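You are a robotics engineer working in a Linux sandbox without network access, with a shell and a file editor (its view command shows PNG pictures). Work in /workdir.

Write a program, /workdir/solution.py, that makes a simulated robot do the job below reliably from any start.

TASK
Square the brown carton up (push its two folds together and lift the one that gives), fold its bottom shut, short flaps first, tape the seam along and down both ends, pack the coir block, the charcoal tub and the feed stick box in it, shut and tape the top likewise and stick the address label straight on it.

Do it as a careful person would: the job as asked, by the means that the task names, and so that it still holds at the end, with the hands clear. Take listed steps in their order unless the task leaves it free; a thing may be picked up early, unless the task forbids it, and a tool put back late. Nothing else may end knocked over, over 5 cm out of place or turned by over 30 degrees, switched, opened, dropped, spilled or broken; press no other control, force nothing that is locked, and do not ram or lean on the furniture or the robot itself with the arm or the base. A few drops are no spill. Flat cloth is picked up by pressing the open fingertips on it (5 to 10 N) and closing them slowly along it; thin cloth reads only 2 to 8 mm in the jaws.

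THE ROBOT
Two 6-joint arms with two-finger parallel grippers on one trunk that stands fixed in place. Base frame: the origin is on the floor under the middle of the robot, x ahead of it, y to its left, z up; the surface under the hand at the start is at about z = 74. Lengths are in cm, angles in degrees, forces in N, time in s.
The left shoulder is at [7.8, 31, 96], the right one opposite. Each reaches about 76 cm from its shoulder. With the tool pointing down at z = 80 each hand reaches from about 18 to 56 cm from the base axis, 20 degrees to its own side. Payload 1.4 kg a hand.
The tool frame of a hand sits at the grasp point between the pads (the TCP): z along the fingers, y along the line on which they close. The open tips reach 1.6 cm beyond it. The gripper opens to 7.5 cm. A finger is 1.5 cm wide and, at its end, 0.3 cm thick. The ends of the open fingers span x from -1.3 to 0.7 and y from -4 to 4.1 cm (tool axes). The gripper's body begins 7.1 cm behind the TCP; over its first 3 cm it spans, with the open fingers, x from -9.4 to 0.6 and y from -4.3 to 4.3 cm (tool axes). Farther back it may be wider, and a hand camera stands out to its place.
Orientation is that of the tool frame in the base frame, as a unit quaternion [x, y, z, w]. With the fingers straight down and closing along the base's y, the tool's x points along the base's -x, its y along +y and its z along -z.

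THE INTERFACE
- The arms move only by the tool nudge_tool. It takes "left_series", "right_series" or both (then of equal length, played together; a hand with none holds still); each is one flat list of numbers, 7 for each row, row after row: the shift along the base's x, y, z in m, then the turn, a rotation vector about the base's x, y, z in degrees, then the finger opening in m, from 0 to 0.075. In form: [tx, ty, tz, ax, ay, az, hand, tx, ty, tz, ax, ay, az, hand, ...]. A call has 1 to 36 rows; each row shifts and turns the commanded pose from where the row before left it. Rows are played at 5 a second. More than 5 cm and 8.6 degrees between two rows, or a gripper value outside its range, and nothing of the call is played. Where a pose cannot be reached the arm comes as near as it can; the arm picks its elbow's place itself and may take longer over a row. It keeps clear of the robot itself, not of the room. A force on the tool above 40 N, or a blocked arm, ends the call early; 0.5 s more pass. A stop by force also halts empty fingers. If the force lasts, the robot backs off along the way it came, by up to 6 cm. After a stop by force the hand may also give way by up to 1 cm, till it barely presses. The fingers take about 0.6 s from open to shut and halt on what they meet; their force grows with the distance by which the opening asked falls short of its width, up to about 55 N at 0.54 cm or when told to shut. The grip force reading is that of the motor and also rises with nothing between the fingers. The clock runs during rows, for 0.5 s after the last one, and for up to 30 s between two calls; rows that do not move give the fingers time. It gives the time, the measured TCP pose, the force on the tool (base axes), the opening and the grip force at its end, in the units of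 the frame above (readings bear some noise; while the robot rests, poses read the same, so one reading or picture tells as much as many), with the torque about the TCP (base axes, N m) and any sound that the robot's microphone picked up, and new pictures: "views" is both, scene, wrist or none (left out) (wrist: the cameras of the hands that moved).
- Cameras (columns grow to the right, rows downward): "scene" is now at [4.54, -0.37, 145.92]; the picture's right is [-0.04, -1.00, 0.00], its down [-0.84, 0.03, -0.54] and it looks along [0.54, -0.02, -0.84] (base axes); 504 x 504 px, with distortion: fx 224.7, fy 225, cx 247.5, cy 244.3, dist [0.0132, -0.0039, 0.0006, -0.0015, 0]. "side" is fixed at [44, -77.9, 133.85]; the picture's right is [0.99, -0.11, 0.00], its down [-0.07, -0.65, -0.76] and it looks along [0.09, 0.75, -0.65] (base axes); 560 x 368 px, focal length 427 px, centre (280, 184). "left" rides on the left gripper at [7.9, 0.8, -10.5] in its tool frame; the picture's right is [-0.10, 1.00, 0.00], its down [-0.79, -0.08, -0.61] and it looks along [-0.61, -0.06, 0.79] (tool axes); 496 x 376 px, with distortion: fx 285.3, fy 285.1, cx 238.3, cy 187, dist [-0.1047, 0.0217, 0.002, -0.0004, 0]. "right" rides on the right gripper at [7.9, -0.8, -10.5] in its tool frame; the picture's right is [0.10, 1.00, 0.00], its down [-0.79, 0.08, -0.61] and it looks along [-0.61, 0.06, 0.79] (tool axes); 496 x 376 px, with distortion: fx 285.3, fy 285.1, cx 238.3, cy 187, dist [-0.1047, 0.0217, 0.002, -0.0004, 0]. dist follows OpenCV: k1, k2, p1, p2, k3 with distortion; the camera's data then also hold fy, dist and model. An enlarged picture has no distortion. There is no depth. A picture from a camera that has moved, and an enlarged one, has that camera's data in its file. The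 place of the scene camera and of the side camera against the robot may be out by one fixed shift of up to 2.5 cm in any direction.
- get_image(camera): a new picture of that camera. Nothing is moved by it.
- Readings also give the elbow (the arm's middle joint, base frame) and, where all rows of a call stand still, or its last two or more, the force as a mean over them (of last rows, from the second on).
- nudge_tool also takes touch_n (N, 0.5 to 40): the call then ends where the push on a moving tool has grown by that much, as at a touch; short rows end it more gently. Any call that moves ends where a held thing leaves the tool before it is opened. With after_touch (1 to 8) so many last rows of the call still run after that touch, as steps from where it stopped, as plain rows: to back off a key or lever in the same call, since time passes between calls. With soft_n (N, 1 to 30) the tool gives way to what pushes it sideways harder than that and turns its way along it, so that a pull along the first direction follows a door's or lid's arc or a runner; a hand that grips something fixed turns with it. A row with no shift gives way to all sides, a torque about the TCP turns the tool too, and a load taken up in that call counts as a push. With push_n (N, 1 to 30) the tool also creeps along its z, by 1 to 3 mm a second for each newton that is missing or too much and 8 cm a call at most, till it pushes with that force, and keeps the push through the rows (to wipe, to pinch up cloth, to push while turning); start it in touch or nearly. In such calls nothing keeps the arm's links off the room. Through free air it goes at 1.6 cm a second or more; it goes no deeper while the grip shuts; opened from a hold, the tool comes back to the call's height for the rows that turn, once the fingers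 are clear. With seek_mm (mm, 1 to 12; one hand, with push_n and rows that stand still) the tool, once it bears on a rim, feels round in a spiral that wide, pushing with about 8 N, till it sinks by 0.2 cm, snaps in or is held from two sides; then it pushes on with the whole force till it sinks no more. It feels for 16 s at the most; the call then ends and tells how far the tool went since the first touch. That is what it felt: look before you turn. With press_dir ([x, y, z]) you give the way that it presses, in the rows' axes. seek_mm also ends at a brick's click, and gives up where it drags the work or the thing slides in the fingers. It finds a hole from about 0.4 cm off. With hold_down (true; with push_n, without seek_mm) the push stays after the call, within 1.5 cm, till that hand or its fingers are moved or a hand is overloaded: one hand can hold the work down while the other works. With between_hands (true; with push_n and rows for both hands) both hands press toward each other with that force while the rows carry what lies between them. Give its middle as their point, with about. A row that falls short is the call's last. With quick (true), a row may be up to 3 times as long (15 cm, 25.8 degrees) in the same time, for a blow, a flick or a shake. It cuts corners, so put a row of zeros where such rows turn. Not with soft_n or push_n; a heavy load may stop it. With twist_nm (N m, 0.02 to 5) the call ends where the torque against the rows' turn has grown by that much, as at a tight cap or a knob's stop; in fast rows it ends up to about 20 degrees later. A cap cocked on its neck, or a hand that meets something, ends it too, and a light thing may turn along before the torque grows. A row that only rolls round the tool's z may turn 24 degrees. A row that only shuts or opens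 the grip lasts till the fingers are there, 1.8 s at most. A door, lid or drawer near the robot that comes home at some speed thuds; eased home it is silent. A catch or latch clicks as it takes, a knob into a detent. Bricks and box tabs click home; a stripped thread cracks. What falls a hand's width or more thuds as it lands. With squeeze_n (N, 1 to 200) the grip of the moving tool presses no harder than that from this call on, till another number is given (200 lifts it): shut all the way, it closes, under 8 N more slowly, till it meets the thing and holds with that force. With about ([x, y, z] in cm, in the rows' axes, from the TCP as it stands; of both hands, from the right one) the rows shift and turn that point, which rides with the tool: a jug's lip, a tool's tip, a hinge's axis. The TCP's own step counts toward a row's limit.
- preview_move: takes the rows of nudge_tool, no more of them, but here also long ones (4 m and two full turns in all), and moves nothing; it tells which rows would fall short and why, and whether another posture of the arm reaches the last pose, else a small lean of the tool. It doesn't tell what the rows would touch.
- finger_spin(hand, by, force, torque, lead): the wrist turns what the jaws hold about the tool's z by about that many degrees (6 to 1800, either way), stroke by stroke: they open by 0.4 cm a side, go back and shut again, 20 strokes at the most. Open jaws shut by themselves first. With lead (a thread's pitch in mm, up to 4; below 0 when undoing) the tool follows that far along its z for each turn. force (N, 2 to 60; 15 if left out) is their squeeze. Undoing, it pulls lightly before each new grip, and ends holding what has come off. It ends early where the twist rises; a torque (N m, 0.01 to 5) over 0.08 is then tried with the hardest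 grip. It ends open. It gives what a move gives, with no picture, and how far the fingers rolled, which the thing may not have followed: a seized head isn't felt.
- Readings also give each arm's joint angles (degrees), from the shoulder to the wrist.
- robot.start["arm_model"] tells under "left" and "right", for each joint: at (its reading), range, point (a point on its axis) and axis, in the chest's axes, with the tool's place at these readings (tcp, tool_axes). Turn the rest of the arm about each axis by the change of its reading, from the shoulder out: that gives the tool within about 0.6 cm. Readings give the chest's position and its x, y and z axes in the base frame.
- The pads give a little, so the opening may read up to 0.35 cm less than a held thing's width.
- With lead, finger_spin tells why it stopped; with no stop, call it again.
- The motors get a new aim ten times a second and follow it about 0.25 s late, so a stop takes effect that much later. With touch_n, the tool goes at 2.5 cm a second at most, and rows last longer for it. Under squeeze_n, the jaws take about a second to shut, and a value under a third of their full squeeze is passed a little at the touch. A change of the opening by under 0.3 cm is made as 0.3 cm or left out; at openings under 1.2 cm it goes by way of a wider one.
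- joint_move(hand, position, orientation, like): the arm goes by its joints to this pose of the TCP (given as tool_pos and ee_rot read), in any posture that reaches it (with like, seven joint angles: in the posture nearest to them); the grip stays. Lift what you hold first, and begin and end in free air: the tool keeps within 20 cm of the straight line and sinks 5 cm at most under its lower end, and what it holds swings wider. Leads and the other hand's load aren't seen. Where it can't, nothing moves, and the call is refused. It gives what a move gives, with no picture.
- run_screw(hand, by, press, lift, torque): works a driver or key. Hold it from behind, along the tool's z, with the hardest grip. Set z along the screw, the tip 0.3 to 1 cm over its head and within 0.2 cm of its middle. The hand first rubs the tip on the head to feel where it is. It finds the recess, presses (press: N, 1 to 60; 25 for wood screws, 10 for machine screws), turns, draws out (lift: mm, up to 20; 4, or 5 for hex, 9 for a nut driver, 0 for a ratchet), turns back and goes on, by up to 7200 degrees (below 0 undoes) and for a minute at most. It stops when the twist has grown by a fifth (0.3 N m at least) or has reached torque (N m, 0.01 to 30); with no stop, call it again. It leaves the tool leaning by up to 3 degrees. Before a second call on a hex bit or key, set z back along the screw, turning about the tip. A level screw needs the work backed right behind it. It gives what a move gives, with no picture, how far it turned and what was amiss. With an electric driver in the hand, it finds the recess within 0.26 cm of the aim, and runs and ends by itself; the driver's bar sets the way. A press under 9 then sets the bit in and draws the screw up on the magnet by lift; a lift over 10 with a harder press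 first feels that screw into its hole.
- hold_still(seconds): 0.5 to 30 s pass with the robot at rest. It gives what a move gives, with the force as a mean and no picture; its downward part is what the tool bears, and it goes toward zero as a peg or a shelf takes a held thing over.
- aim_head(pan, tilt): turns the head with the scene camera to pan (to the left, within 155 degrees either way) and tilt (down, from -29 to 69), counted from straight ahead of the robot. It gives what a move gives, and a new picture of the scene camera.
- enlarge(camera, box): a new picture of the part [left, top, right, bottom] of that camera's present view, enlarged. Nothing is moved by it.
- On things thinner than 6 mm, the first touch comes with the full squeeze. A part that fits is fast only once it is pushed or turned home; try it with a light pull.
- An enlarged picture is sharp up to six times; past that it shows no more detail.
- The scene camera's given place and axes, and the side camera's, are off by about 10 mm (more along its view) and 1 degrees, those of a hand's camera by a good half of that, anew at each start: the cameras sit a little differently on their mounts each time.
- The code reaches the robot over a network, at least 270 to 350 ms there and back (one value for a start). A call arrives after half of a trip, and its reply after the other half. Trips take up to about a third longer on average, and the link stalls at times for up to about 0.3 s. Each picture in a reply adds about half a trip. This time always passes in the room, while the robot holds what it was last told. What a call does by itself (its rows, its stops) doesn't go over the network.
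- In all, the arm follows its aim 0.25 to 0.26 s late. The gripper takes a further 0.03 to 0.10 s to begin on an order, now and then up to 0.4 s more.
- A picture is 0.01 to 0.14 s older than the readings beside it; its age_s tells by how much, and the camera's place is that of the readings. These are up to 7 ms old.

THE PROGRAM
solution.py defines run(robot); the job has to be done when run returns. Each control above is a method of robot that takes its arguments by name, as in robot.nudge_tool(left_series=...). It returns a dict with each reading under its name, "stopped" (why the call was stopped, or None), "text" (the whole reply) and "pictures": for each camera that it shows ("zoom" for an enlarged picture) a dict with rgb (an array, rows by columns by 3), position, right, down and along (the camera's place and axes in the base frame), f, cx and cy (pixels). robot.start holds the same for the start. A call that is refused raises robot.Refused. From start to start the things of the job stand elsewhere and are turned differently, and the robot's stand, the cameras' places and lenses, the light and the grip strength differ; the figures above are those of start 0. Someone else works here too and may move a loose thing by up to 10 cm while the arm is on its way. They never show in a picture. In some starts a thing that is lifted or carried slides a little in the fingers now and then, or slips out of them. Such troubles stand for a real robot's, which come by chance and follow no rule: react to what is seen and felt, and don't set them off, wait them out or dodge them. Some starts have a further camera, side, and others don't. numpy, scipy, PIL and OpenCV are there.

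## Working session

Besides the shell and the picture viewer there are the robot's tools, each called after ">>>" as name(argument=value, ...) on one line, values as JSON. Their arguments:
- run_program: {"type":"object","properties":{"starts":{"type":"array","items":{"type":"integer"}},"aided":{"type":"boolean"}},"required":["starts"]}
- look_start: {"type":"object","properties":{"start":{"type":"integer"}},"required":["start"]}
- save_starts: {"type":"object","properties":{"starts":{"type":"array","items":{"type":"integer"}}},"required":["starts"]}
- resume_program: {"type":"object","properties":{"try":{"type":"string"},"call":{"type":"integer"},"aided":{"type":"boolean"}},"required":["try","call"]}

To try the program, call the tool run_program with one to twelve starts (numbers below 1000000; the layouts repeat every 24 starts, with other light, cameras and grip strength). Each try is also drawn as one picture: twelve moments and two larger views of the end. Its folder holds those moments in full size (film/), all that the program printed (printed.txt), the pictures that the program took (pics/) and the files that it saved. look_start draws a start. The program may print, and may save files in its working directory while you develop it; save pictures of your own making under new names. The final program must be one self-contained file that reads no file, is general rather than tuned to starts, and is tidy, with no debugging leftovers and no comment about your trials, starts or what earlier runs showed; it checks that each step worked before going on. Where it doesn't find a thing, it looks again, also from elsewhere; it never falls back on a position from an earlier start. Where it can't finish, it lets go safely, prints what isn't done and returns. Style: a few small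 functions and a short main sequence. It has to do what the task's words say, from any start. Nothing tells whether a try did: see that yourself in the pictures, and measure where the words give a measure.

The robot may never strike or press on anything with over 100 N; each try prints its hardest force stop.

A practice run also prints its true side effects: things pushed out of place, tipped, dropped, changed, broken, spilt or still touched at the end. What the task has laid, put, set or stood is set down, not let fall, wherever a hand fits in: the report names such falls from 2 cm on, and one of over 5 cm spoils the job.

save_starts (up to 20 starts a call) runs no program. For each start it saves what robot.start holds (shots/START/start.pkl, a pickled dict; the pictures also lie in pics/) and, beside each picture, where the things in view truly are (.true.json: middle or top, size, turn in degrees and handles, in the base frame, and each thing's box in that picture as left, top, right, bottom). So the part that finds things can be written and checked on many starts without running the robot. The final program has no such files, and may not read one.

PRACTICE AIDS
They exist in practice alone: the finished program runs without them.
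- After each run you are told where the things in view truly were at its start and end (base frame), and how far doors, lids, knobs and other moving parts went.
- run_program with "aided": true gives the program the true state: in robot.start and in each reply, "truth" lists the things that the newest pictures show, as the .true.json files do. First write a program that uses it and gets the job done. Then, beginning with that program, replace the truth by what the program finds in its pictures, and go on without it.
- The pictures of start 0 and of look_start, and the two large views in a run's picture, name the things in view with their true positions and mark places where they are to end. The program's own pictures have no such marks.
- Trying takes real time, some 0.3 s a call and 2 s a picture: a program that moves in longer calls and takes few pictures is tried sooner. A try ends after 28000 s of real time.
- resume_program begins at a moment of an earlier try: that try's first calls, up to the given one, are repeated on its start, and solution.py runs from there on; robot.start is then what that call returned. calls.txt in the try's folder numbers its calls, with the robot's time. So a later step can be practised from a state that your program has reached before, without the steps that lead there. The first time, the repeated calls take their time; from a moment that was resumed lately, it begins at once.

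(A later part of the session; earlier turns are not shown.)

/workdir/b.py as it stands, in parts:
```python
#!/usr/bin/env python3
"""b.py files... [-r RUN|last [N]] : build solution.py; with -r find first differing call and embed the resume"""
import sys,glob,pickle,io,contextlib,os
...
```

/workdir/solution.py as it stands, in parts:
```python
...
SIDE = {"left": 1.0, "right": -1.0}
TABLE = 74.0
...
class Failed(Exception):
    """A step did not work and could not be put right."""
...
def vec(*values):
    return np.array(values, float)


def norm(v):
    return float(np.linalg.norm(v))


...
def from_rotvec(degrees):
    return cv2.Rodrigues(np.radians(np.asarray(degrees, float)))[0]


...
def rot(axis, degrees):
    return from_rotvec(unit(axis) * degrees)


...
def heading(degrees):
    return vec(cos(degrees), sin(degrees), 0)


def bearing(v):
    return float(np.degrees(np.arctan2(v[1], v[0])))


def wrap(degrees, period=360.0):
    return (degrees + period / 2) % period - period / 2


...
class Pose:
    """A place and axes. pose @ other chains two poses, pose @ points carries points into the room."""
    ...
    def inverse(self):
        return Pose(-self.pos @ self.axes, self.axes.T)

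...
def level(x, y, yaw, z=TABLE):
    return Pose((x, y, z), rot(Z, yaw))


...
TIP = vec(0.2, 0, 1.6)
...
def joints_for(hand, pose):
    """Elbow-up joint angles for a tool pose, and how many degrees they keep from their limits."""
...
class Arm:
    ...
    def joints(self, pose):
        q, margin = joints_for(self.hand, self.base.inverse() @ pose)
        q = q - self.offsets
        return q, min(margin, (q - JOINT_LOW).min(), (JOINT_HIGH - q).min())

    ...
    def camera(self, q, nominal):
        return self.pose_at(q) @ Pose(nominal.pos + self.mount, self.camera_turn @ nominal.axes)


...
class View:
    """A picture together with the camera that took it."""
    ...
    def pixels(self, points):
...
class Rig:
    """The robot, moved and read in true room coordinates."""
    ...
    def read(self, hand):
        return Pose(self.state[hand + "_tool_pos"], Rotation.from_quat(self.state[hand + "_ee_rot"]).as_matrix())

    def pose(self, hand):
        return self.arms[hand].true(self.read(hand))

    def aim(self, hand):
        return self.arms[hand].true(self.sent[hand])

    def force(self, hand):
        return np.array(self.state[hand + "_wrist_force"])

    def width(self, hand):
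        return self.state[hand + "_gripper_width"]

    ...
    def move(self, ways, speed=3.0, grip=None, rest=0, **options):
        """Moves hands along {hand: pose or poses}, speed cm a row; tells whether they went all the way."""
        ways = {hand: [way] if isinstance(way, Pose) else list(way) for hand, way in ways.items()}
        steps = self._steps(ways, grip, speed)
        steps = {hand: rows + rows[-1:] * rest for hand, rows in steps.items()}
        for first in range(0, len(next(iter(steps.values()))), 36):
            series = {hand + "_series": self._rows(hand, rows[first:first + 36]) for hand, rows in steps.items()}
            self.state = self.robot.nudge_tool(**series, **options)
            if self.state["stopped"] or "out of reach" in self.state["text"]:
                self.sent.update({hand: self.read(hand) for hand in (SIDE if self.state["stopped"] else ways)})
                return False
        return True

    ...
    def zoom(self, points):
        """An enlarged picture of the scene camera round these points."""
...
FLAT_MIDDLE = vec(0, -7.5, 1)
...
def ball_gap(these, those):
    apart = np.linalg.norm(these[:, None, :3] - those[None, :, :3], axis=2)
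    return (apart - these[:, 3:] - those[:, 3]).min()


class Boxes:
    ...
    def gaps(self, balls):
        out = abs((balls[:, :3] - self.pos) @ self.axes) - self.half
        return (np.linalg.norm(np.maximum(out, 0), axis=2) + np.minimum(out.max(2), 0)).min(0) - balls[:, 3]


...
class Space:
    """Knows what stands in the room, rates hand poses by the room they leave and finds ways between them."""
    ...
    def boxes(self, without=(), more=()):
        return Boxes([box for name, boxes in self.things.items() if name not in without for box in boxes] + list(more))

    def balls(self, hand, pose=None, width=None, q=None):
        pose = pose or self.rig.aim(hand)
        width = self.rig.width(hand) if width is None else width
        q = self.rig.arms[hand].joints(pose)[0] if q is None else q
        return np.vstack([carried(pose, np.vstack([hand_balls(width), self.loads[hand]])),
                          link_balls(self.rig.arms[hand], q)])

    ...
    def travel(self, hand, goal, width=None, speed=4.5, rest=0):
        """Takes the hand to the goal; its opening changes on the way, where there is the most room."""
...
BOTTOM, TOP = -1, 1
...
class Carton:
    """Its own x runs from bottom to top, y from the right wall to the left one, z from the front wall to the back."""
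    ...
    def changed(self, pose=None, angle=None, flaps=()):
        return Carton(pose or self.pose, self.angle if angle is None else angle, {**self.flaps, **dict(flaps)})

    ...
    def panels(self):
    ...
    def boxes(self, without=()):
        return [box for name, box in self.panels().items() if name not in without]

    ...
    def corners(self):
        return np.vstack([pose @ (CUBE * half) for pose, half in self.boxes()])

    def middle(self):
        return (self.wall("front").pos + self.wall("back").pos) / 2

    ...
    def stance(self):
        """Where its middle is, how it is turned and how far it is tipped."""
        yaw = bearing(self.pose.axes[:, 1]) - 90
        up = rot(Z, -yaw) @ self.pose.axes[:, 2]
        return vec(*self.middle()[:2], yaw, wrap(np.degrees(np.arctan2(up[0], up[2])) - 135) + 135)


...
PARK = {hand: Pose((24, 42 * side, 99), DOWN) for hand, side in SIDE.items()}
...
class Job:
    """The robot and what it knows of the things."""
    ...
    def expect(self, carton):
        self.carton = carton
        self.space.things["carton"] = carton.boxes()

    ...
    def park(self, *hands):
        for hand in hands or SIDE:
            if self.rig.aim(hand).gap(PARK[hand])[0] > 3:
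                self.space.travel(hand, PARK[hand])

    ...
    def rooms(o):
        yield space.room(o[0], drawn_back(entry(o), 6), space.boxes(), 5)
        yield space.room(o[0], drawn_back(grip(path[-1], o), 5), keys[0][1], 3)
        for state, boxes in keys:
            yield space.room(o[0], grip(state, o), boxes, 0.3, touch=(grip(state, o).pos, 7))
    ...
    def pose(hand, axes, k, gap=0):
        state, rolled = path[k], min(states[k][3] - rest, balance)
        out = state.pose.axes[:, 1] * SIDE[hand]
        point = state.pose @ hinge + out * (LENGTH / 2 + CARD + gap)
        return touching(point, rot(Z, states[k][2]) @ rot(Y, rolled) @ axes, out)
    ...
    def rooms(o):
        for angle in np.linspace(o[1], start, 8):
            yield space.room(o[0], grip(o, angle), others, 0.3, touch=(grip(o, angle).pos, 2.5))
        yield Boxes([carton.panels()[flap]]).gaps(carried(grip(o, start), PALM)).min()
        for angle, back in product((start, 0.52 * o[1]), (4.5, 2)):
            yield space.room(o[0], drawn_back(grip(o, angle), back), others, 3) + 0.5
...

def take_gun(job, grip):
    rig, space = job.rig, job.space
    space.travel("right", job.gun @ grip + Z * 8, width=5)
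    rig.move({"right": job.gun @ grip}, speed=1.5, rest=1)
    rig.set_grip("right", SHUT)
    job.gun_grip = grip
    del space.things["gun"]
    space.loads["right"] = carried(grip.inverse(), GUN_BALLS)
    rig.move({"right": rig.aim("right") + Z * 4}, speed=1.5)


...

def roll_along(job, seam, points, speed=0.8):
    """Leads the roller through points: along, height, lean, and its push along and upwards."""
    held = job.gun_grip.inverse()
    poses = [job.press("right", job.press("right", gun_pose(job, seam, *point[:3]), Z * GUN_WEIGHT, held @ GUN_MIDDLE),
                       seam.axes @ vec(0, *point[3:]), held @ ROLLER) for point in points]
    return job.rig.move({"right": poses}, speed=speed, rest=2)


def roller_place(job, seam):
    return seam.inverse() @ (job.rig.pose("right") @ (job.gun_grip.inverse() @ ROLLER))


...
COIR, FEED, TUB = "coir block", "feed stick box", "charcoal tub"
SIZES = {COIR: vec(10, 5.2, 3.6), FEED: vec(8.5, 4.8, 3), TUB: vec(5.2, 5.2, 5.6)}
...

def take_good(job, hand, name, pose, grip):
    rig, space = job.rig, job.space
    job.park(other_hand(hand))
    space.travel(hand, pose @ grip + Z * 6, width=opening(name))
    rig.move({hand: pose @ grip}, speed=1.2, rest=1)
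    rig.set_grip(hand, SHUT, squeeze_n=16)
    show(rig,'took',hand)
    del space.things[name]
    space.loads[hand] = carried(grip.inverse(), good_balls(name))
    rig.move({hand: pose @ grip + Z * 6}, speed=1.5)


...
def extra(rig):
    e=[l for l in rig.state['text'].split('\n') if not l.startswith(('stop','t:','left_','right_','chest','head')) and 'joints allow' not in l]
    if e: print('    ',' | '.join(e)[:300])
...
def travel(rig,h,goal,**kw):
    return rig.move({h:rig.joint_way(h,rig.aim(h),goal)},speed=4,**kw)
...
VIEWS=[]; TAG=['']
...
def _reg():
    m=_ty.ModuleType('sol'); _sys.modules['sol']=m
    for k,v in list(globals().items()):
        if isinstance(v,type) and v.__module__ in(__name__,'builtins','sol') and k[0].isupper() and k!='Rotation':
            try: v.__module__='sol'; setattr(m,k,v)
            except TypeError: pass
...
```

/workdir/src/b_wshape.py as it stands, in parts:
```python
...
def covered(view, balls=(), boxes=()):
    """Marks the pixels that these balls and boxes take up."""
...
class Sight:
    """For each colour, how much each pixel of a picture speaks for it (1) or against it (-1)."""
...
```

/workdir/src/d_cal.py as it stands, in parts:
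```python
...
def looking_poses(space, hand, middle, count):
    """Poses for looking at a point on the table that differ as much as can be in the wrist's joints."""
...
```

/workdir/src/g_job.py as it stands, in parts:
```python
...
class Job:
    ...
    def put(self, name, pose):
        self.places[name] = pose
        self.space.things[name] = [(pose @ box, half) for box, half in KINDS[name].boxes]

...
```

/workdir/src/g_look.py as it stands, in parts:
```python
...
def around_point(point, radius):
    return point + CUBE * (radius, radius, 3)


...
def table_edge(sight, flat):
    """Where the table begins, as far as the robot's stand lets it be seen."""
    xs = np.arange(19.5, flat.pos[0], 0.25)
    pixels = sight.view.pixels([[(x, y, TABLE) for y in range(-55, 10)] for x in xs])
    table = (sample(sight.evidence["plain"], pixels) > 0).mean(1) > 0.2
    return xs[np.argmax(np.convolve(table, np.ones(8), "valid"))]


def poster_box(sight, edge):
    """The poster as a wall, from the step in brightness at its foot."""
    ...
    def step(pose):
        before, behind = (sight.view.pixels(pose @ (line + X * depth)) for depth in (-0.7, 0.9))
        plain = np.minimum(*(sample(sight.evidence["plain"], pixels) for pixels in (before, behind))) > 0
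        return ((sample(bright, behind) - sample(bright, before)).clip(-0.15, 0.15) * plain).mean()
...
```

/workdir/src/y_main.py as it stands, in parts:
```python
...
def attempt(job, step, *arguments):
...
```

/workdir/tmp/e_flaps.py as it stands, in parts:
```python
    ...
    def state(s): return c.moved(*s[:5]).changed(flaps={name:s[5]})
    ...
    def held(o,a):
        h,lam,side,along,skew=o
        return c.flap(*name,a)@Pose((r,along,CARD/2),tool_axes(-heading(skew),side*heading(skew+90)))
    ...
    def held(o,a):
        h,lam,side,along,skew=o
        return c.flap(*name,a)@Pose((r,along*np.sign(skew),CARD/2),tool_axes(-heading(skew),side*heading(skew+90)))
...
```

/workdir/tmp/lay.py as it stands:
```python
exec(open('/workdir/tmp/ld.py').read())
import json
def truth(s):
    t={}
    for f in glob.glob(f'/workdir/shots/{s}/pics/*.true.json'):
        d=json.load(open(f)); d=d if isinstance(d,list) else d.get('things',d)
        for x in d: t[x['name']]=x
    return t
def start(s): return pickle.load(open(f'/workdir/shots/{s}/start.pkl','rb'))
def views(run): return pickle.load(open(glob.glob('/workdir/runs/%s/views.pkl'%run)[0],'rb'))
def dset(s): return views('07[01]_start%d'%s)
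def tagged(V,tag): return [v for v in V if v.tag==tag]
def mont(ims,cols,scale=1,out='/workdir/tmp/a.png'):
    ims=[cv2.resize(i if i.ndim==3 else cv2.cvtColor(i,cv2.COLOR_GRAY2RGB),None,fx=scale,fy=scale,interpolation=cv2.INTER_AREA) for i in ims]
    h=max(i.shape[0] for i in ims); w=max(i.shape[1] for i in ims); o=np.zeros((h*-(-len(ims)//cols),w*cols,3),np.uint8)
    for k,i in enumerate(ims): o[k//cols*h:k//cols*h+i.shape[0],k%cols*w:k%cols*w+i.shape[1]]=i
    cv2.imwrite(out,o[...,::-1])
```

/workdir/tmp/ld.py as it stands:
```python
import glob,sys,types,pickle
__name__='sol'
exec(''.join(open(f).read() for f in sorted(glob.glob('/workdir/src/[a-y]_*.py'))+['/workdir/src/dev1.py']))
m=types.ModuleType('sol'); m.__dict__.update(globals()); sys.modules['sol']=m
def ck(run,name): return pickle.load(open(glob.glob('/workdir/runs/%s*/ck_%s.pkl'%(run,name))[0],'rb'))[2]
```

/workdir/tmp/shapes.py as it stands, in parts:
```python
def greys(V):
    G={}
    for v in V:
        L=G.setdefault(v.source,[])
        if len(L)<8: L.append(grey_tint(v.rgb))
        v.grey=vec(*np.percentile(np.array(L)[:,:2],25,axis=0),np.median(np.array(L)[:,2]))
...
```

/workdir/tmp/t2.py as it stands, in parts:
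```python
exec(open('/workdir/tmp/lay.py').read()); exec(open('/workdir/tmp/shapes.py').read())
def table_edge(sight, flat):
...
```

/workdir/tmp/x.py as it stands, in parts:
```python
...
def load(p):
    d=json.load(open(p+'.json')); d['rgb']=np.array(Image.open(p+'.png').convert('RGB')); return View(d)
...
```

```bash
cd /workdir; cat > src/dev1.py <<'E'
import time, sys as _sys
np.set_printoptions(precision=2, suppress=True, linewidth=200)
DRY=False; VIEWS=[]; TAG=['']; LOG=[]; TRACE=[]; JOB=[None]
def log(*a): s=' '.join(str(x) for x in a); LOG.append(s); TRACE.append(s)
def tdict(r): return {t['name']:t for t in r.get('truth') or []}
def flat_truth(T):
    b=T['brown carton back wall']; yaw=bearing(-np.array(b['axis'])); c=np.array(b['centre'])+15*heading(yaw+90); return level(c[0],c[1],yaw)
TN={COIR:COIR,FEED:FEED,TUB:TUB,GUN:'green tape gun',LABEL:LABEL}
def thing_truth(n,t):
    x=t[TN[n]]; return level(*x['centre'][:2],x['yaw']+90*(n==LABEL),KINDS[n].z)
def box(c,h): return np.array([np.array(c)+vec(a,b,0)*h for a in(-1,1) for b in(-1,1)])
def ortho(view,origin,ex,ey,x0,x1,y0,y1,k=30,grid=True):
    xs=np.arange(x0,x1,1/k); ys=np.arange(y1,y0,-1/k); P=origin+xs[None,:,None]*ex+ys[:,None,None]*ey
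    px=view.pixels(P).astype(np.float32); im=cv2.remap(view.rgb,px[...,0],px[...,1],cv2.INTER_CUBIC).copy()
    if grid:
        for x in range(int(np.ceil(x0)),int(x1)+1):
            for y in range(int(np.ceil(y0)),int(y1)+1): cv2.circle(im,(int((x-x0)*k),int((y1-y)*k)),2 if x%5==0 and y%5==0 else 1,(255,0,0) if x and y else (0,255,0),-1)
    return im
Pose.__repr__=lambda p:'P(%.1f,%.1f,%.1f;%.0f)'%(*p.pos,bearing(p.axes[:,0]))
def caller(skip=('move','set_grip','touch','travel','park','_dbg','<lambda>','clamp','roll_along','_v2','zoom','look','_view')):
    f=_sys._getframe(2); via=''
    while f.f_code.co_name in skip: via=f.f_code.co_name[:4]+'.'; f=f.f_back
    return '%s:%d %s'%(f.f_code.co_name,f.f_lineno,via)
def fit_carton(t,prior):
    c=prior.changed(); obs={}
    for n,x in t.items():
        if n.startswith('brown carton') and 'now' in x:
            w=n.split()[2:]
            if w[1]=='wall':
                c.angle=180-x['now'] if w[0]=='back' else x['now']; obs[w[0]]=x['centre']
            else:
                k=(w[0],BOTTOM if w[1]=='bottom' else TOP); c.flaps[k]=x['now']; obs[k]=x['centre']
    if 'brown carton' in t: obs['front']=t['brown carton']['centre']
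    c.err=9
    if len(obs)<3: return c
    P=c.changed(pose=Pose()).panels(); a=np.array([P[k][0].pos for k in obs]); b=np.array(list(obs.values()))
    R=Rotation.align_vectors(b-b.mean(0),a-a.mean(0))[0].as_matrix(); c.pose=Pose(b.mean(0)-R@a.mean(0),R); c.err=abs(c.pose@a-b).max(); return c
def cstr(c):
    return 'C%s roll %.0f z %.1f ang %.0f '%(c.stance().round(1),np.degrees(c.pose.axes[2,1]),c.corners()[:,2].min()-TABLE,c.angle)+' '.join('%s%s=%.0f'%(k[0][0],'bt'[k[1]>0],a) for k,a in sorted(c.flaps.items(),key=lambda i:i[0][::-1]) if abs(a)>1.5)
_move=Rig.move
def _dbg(s,ways,**k):
    who=caller(); ok=_move(s,ways,**k); st=s.state; o='  #%d t%.0f %s'%(s.robot.n,st['t'],who)
    for h in ways:
        p=s.pose(h); o+=' %s tip%s lag%s F%s w%.2f'%(h[0].upper(),(p@TIP).round(1),(p@TIP-s.aim(h)@TIP).round(1),s.force(h).round(0),s.width(h))
    o+=''.join(' ['+l[:60]+']' for l in st['text'].split('\n') if 'heard' in l)
    t=tdict(st)
    if t and hasattr(JOB[0],'carton'):
        c=fit_carton(t,JOB[0].carton)
        if c.err<9: o+='\n         '+cstr(c)
        for h,(n,g) in JOB[0].held.items():
            if TN[n] in t: o+=' | %s in hand %s'%(n[:4],((s.pose(h)@g.inverse()).inverse()@t[TN[n]]['centre']).round(1))
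    TRACE.append(o)
    if not ok and not (k.get('touch_n') and 'touch' in who[-6:]+'h'):
        log('  !! #%d %s'%(s.robot.n,who),[l[:170] for l in st['text'].split('\n') if 'reach' in l or l.startswith('stopped')])
    return ok
Rig.move=_dbg
def why(S,h,pose,boxes,width,other=None):
    q,m=S.rig.arms[h].joints(pose); b=S.balls(h,pose,width,q); g=boxes.gaps(b)
    return 'q%s m%.0f box%.1f@%d stand%.1f'%(q.round(0),m,g.min(),g.argmin(),S.stand.gaps(b[:-2]).min())+('' if other is None else ' other%.1f'%ball_gap(b,other))
_best=Space.best
def _fmt(o): return ' '.join(str((x[:,2].round(1),x[:,0].round(1)) if getattr(x,'shape',0)==(3,3) else _fmt(x) if isinstance(x,tuple) else round(float(x),2) if isinstance(x,(float,np.floating)) else x) for x in (o if isinstance(o,tuple) else [o]))
def _best2(options,rooms,what,*a,**k):
    options=list(options); t0=time.process_time()
    try:
        o=_best(options,rooms,what,*a,**k)
        log('   >',what,_fmt(o),'room %.1f'%min(rooms(o)),'%.0fs'%(time.process_time()-t0)); return o
    except Failed:
        R=sorted([(-min(r),i,r) for i in range(0,len(options),1+len(options)//400) for r in [list(rooms(options[i]))]])
        for _,i,r in R[:2]: log('   no',what,_fmt(options[i]),np.array(r))
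        if not R: log('   no options',what)
        raise
Space.best=staticmethod(_best2)
_v=Rig._view
def _v2(s,camera,reply,name):
    v=_v(s,camera,reply,name); v.truth=tdict(reply); v.tag=TAG[0]+' '+caller(); v.call=s.robot.n; job=JOB[0]
    v.prior=getattr(job,'carton',None); v.places=dict(job.places); v.held=dict(job.held); v.hands={h:s.pose(h) for h in SIDE}
    v.balls=np.vstack([job.space.balls(h,s.pose(h)) for h in SIDE]); VIEWS.append(v); return v
Rig._view=_v2
def sidezoom(rig,centre,half):
    r=rig.robot
    if 'side' not in r.start['pictures']: return {}
    v=View(r.start['pictures']['side']); p=v.pixels(centre); k=half*v.focal[0]/norm(centre-v.camera.pos); kx=k*560/368
    return tdict(r.enlarge(camera='side',box=[float(max(0,p[0]-kx)),float(max(0,p[1]-k)),float(min(560,p[0]+kx)),float(min(368,p[1]+k))]))
_put=Job.put
def _put2(job,n,pose):
    _put(job,n,pose); t=VIEWS[-1].truth if VIEWS else {}; who=caller(())
    if TN[n] in t and who.split(':')[0] in('locate','confirm','look_round'):
        T=thing_truth(n,t); log('    %s %s %s err %s %.0f'%(who,n[:6],pose,(pose.pos-T.pos)[:2].round(1),wrap(bearing(pose.axes[:,0])-bearing(T.axes[:,0]),180)*(n!=TUB)))
Job.put=_put2
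_cf=confirm_flat
def confirm_flat(job,hand):
    p=_cf(job,hand); t=VIEWS[-1].truth
    if 'brown carton back wall' in t: log('    flat seen by',hand,p,'true',flat_truth(t),'head',job.carton.pose)
    return p
E
cat > tmp/e.py <<'E'
def true_carton(job):
    v=job.rig.zoom(around_point(job.carton.middle(),21)); t=dict(v.truth)
    if len([n for n in t if n.startswith('brown carton')])<7: t.update(sidezoom(job.rig,job.carton.middle(),20))
    v.true=fit_carton(t,job.carton); return v.true
def see_carton(job,park=True):
    if park: job.park()
    c=true_carton(job); log('    saw',cstr(c),'' if c.err<.3 else 'err %.1f'%c.err); job.expect(c)
def confirm_carton(job):
    c=true_carton(job)
    if norm(c.middle()-job.carton.middle())>1.5: raise Failed('the carton has been moved')
E
cat > src/harness.py <<'E'

import pickle as _pk, traceback as _tb, types as _ty
class _Count:
    def __init__(s,robot,n,start): s._r=robot; s.n=n; s.start=start; s.Refused=robot.Refused
    def __getattr__(s,name):
        def call(**kw):
            s.n+=1; return getattr(s._r,name)(**kw)
        return call
def _reg():
    m=_ty.ModuleType('sol'); _sys.modules['sol']=m
    for k,v in list(globals().items()):
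        if isinstance(v,type) and v.__module__ in(__name__,'builtins','sol') and k[0].isupper() and k!='Rotation':
            try: v.__module__='sol'; setattr(m,k,v)
            except TypeError: pass
def run(robot):
    _reg(); t0=time.time()
    if _RESUME:
        n,start,job=_pk.load(open(_RESUME,'rb')); r=_Count(robot,n,start); job.rig.robot=r; job.rig.state=robot.start if 'left_tool_pos' in robot.start else job.rig.state
    else:
        r=_Count(robot,0,robot.start); job=Job(r)
    JOB[0]=job; end='ok'; k=-1
    globals()['print']=log
    try:
        for k in range(_FIRST,_LAST+1):
            what,step,*args=STEPS[k]; TAG[0]=str(k)
            if _ONCE: globals()[step.__name__](job,*args)
            else: attempt(job,globals()[step.__name__],*args)
            job.rig.robot=None; _pk.dump((r.n,r.start,job),open('ck_%d.pkl'%k,'wb')); job.rig.robot=r
            log('-- %d %s done, call %d, t %.0f, real %.0f'%(k,what,r.n,job.rig.state['t'],time.time()-t0))
        if 'extra' in globals(): extra(job)
    except Exception as e:
        end='FAILED %r'%e; log(_tb.format_exc()[-700:])
    del globals()['print']
    if not DRY: _pk.dump(VIEWS,open('views.pkl','wb'))
    open('log.txt','w').write('\n'.join(LOG)+'\n'); open('trace.txt','w').write('\n'.join(TRACE)+'\n')
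    print('step',k,end,'troubles',sum(l.startswith('Trouble') for l in LOG),'real %.0f'%(time.time()-t0))
E
cat > m <<'E'
#!/usr/bin/env python3
"""m FIRST-LAST [RUN] [+once] : builds solution.py = src/[a-y]_*.py + dev1 + tmp/e.py + harness; with RUN resumes from its ck_(FIRST-1)"""
import sys,glob,os,pickle,pickletools
os.chdir('/workdir'); fl=[x for x in sys.argv[1:] if x[0]=='+']; a=[x for x in sys.argv[1:] if x[0]!='+']
src=''.join(open(f).read() for f in sorted(glob.glob('src/[a-y]_*.py'))+['src/dev1.py','tmp/e.py'])
res=None; first,last=map(int,a[0].split('-'))
if len(a)>1:
    runs=[r for r in sorted(glob.glob('/workdir/runs/'+(a[1] if '_' in a[1] else a[1]+'*'))) if os.path.exists(r+'/ck_%d.pkl'%(first-1))]
    res=runs[-1]+'/ck_%d.pkl'%(first-1)
    n=next(arg for op,arg,_ in pickletools.genops(open(res,'rb')) if op.name.startswith('BININT'))
    print('resume',os.path.basename(runs[-1]),'call',n)
open('solution.py','w').write(src+'\n_FIRST,_LAST=%d,%d\n_RESUME=%r\n_ONCE=%r\n'%(first,last,res,'+once' in fl)+open('src/harness.py').read())
compile(open('solution.py').read(),'solution.py','exec')
E
cat > tmp/dry.py <<'E'
"""dry.py START [+v]: dry run of solution.py on a kinematic mock (no contacts; perception = expectation)"""
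import sys,os,pickle,copy,glob,json,numpy as np
S=int(sys.argv[1]); os.makedirs('/tmp/dry/%d'%S,exist_ok=True); os.chdir('/tmp/dry/%d'%S)
g={'__name__':'sol'}; exec(compile(open('/workdir/solution.py').read(),'solution.py','exec'),g); globals().update({k:v for k,v in g.items() if k[0]!='_'})
g['DRY']=True; g['_ONCE']=True
for x in sys.argv[2:]:
    if x[0]!='+':
        a,b=map(int,x.split('-')); g['_FIRST'],g['_LAST']=a,b
        if a: g['_RESUME']='ck_%d.pkl'%(a-1)
_rp=g['roller_place']; g['roller_place']=lambda job,seam:(lambda p:p+vec(0,3*(p[2]>0),-3*(p[1]>11.5)))(_rp(job,seam))
LAY=pickle.load(open('/workdir/tmp/layouts.pkl','rb'))[S]
def get_to_know(job):
    job.rig.move(PARK,speed=4); job.edge=LAY['edge']; job.expect(Carton(level(*LAY['flat'])))
    job.space.things['poster']=[(level(*LAY['poster'])@Pose(axes=rot(Y,15))@Pose((10,0,12)),vec(10,30,18))]
    for n in KINDS: job.put(n,level(*LAY[n],KINDS[n].z))
    if '+cal' in sys.argv:
      for h in SIDE:
        P=looking_poses(job.space,h,job.carton.pose@FLAT_MIDDLE,7); log('poses',len(P))
        for p in P: job.space.travel(h,p)
        job.park(h)
    job.homes=dict(job.places)
def see_carton(job,park=True):
    if park: job.park()
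def touch(rig,hand,d,dist): rig.move({hand:rig.aim(hand)+d*(dist-1.5)}); return rig.pose(hand)
_sg=Rig.set_grip
def set_grip(rig,hand,w,**k):
    f=sys._getframe(1); r=_sg(rig,hand,w,**k)
    if w==0 and f.f_code.co_name in('take_gun','take_good'): r=rig.robot.fix[hand]=rig.state[hand+'_gripper_width']=2.2 if f.f_code.co_name=='take_gun' else SIZES[f.f_locals['name']][1]
    elif w>0: rig.robot.fix[hand]=0
    return r
Rig.touch=touch; Rig.set_grip=set_grip
g.update(get_to_know=get_to_know,see_carton=see_carton,confirm_carton=lambda job:0,see_flat=lambda job:0,confirm_flat=lambda job,h:job.carton.pose,
  locate=lambda *a,**k:0,confirm=lambda *a:Pose())
if 'dry_hooks' in g: g['dry_hooks'](g)
class Refused(Exception): pass
class Mock:
    Refused=Refused
    def __init__(s):
        g['_reg']()
        if g['_RESUME']: n,s.s0,job=pickle.load(open(g['_RESUME'],'rb')); st=job.rig.state
        else: st=s.s0=pickle.load(open('/workdir/shots/%s/start.pkl'%S,'rb'))
        st=dict(st,truth=[]); s.start=dict(st); s.st=dict(st); s.fix={h:0 for h in SIDE}
        s.p={h:(job.rig.sent[h] if g['_RESUME'] else Pose(st[h+'_tool_pos'],Rotation.from_quat(st[h+'_ee_rot']).as_matrix())) for h in SIDE}
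    def out(s,**k):
        for h,p in s.p.items(): s.st[h+'_tool_pos']=list(p.pos); s.st[h+'_ee_rot']=list(Rotation.from_matrix(p.axes).as_quat())
        s.st.update(stopped=None,text=''); return dict(s.st,**k)
    def nudge_tool(s,**k):
        text=''
        for h in SIDE:
            if h+'_series' in k:
                R=np.reshape(k[h+'_series'],(-1,7)); assert 1<=len(R)<=36
                for r in R:
                    assert norm(r[:3])<=.05 and norm(r[3:6])<=8.6,('row too long',r)
                    s.p[h]=Pose(s.p[h].pos+r[:3]*100,from_rotvec(r[3:6])@s.p[h].axes); q,m=joints_for(h,s.p[h])
                    if m<-2.5 and not text: text='!'; log('   DRY: limit',caller(('move','_dbg','call','travel','nudge_tool','clamp','roll_along')),h,q.round(0),round(m))
                s.st[h+'_gripper_width']=R[-1,6]*100 or s.fix[h]; s.st['t']+=len(R)*.2/(1+('left_series' in k and 'right_series' in k))
        return s.out()
    def __getattr__(s,n): return lambda **k: s.out()
mock=Mock(); g['_Count'].fix=mock.fix
print('%2d'%S,end=' '); g['run'](mock)
print('\n'.join(l for l in LOG if '+v' in sys.argv or 'DRY' in l or l.startswith(('   no','Trace'))))
E
cat > tmp/t3.py <<'E'
exec(open('/workdir/tmp/lay.py').read())
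src=open('/workdir/tmp/shapes.py').read(); exec(src[:src.index('SH=')])
L={}
for s in range(24):
    V=dset(s); greys(V); t=truth(s); [t.update(x.truth) for x in V]; f=flat_truth(t); v=V[1]; si=Sight(v,covered(v))
    e=table_edge(si,f); P=poster_box(si,e)[0]@Pose((-10,0,-12)); xyy=lambda p:(*p.pos[:2],bearing(p.axes[:,0]))
    L[s]={'edge':round((e-.3)/5)*5-.5,'flat':xyy(f),'poster':xyy(P),**{n:xyy(thing_truth(n,t)) for n in KINDS}}; print(s,e,P,end=' | ')
pickle.dump(L,open('/workdir/tmp/layouts.pkl','wb'))
E
python tmp/t3.py; ./m 0-15; time python tmp/dry.py 0 +v
```

```text
0 29.5 P(83.7,-15.0,74.0;18) | 1 24.25 P(70.1,-25.0,74.0;0) | 2 24.5 P(76.6,-5.0,74.0;-10) | 3 29.5 P(78.8,-15.0,74.0;8) | 4 24.5 P(74.5,-15.0,74.0;-12) | 5 19.5 P(72.3,-5.0,74.0;8) | 6 21.75 P(69.0,-15.0,74.0;0) | 7 29.5 P(82.3,-25.0,74.0;-6) | 8 28.75 P(71.1,-25.0,74.0;2) | 9 19.5 P(65.3,-5.0,74.0;-4) | 10 25.0 P(74.3,-15.0,74.0;10) | 11 24.5 P(73.1,-25.0,74.0;10) | 12 29.5 P(78.8,-15.0,74.0;-8) | 13 19.75 P(67.7,-15.0,74.0;-6) | 14 25.75 P(74.4,-15.0,74.0;-12) | 15 24.75 P(69.9,-15.0,74.0;0) | 16 34.75 P(79.9,-25.0,74.0;2) | 17 19.5 P(62.5,-15.0,74.0;0) | 18 24.5 P(76.6,-15.0,74.0;-14) | 19 25.0 P(74.3,-5.0,74.0;-6) | 20 36.5 P(81.6,-25.0,74.0;-10) | 21 34.25 P(80.8,-25.0,74.0;-2) | 22 29.75 P(75.6,-25.0,74.0;-10) | 23 34.25 P(85.0,-25.0,74.0;-6) |  0 step 6 FAILED Failed('the tape gun did not get over the first edge') troubles 0 real 5
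-- 0 find the things done, call 1, t 2, real 0
   > move the tape gun 0 1 room 1.8 0s
-- 1 lay the tape gun ready done, call 10, t 17, real 0
   > open the carton P(45.3,-13.7,74.0;-3) room 1.6 0s
   > square the carton 36 0.15 room 1.6 0s
   > square the carton 0 room 2.6 0s
   > square the carton 0.3 room 1.6 0s
   > square the carton 0 room 2.1 0s
-- 2 square the carton up done, call 33, t 89, real 1
   > make room for the carton 42.5 -25 30 room 11.2 0s
   > stand the carton up left -4 -60 -1 room 1.2 0s
-- 3 stand it bottom up done, call 42, t 113, real 1
   > fold a flap right 45 2 -10 -1 room 1.8 0s
   > fold a flap right 50 4 10 1 room 1.3 0s
   > push a flap in (array([ 0.6, -0.5, -0.7]), array([-0.7,  0.1, -0.7])) room 1.7 0s
   > push a flap in (array([ 0.2,  0.6, -0.8]), array([-0.8,  0.5,  0.2])) room 0.4 1s
   > overbend a short flap left -24 25 1 0 room 1.4 0s
   > overbend a short flap right 24 25 -1 0 room 1.4 0s
-- 4 fold the bottom's short flaps done, call 76, t 201, real 4
   > fold a flap left 78 9.5 90 1 room 1.4 0s
   > fold a flap left 78 9.5 -90 -1 room 0.7 0s
-- 5 fold the bottom's long flaps done, call 94, t 248, real 5
   > hold the flaps 40 1 room 1.1 0s
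Traceback (most recent call last):
  File "solution.py", line 2110, in run
    if _ONCE: globals()[step.__name__](job,*args)
              ~~~~~~~~~~~~~~~~~~~~~~~~^^^^^^^^^^^
  File "solution.py", line 1718, in tape_seam
    seam = tape_first_end(job, seam_frame(job.carton, end))
  File "solution.py", line 1648, in tape_first_end
    raise Failed("the tape gun did not get over the first edge")
sol.Failed: the tape gun did not get over the first edge

real	0m5.131s
user	0m5.278s
sys	0m0.048s
```

```bash
cd /workdir; ls; ls src tmp | head -120; wc -l src/*.py solution.py
```

```text
b.py
m
old
pics
runs
shots
solution.py
src
start0
tmp
src:
a_geo.py
b_view.py
b_wshape.py
c_rig.py
d_cal.py
dev1.py
e_plan.py
f_carton.py
g_a_things.py
g_job.py
g_look.py
h_square.py
harness.py
i_turn.py
j_flaps.py
k_tape.py
l_pack.py
m_label.py
y_main.py

tmp:
015_start1.png
015_start15.png
a.png
b.png
cal.pkl
cal.py
cal2.py
cal3.py
dry.py
e.py
e_flaps.py
e_old0.py
e_square.py
e_tape.py
feat.pkl
film.py
geo.py
last.sh
lay.py
layouts.pkl
ld.py
mont.py
o
p.py
shapes.py
sum.py
sweep.txt
t.py
t1.py
t2.py
t3.py
t4.py
x.py
   205 src/a_geo.py
   118 src/b_view.py
   120 src/b_wshape.py
   113 src/c_rig.py
   122 src/d_cal.py
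    94 src/dev1.py
   159 src/e_plan.py
    67 src/f_carton.py
    29 src/g_a_things.py
    66 src/g_job.py
   118 src/g_look.py
   175 src/h_square.py
    36 src/harness.py
   117 src/i_turn.py
   119 src/j_flaps.py
   197 src/k_tape.py
   134 src/l_pack.py
    66 src/m_label.py
    51 src/y_main.py
  2120 solution.py
  4226 total
```

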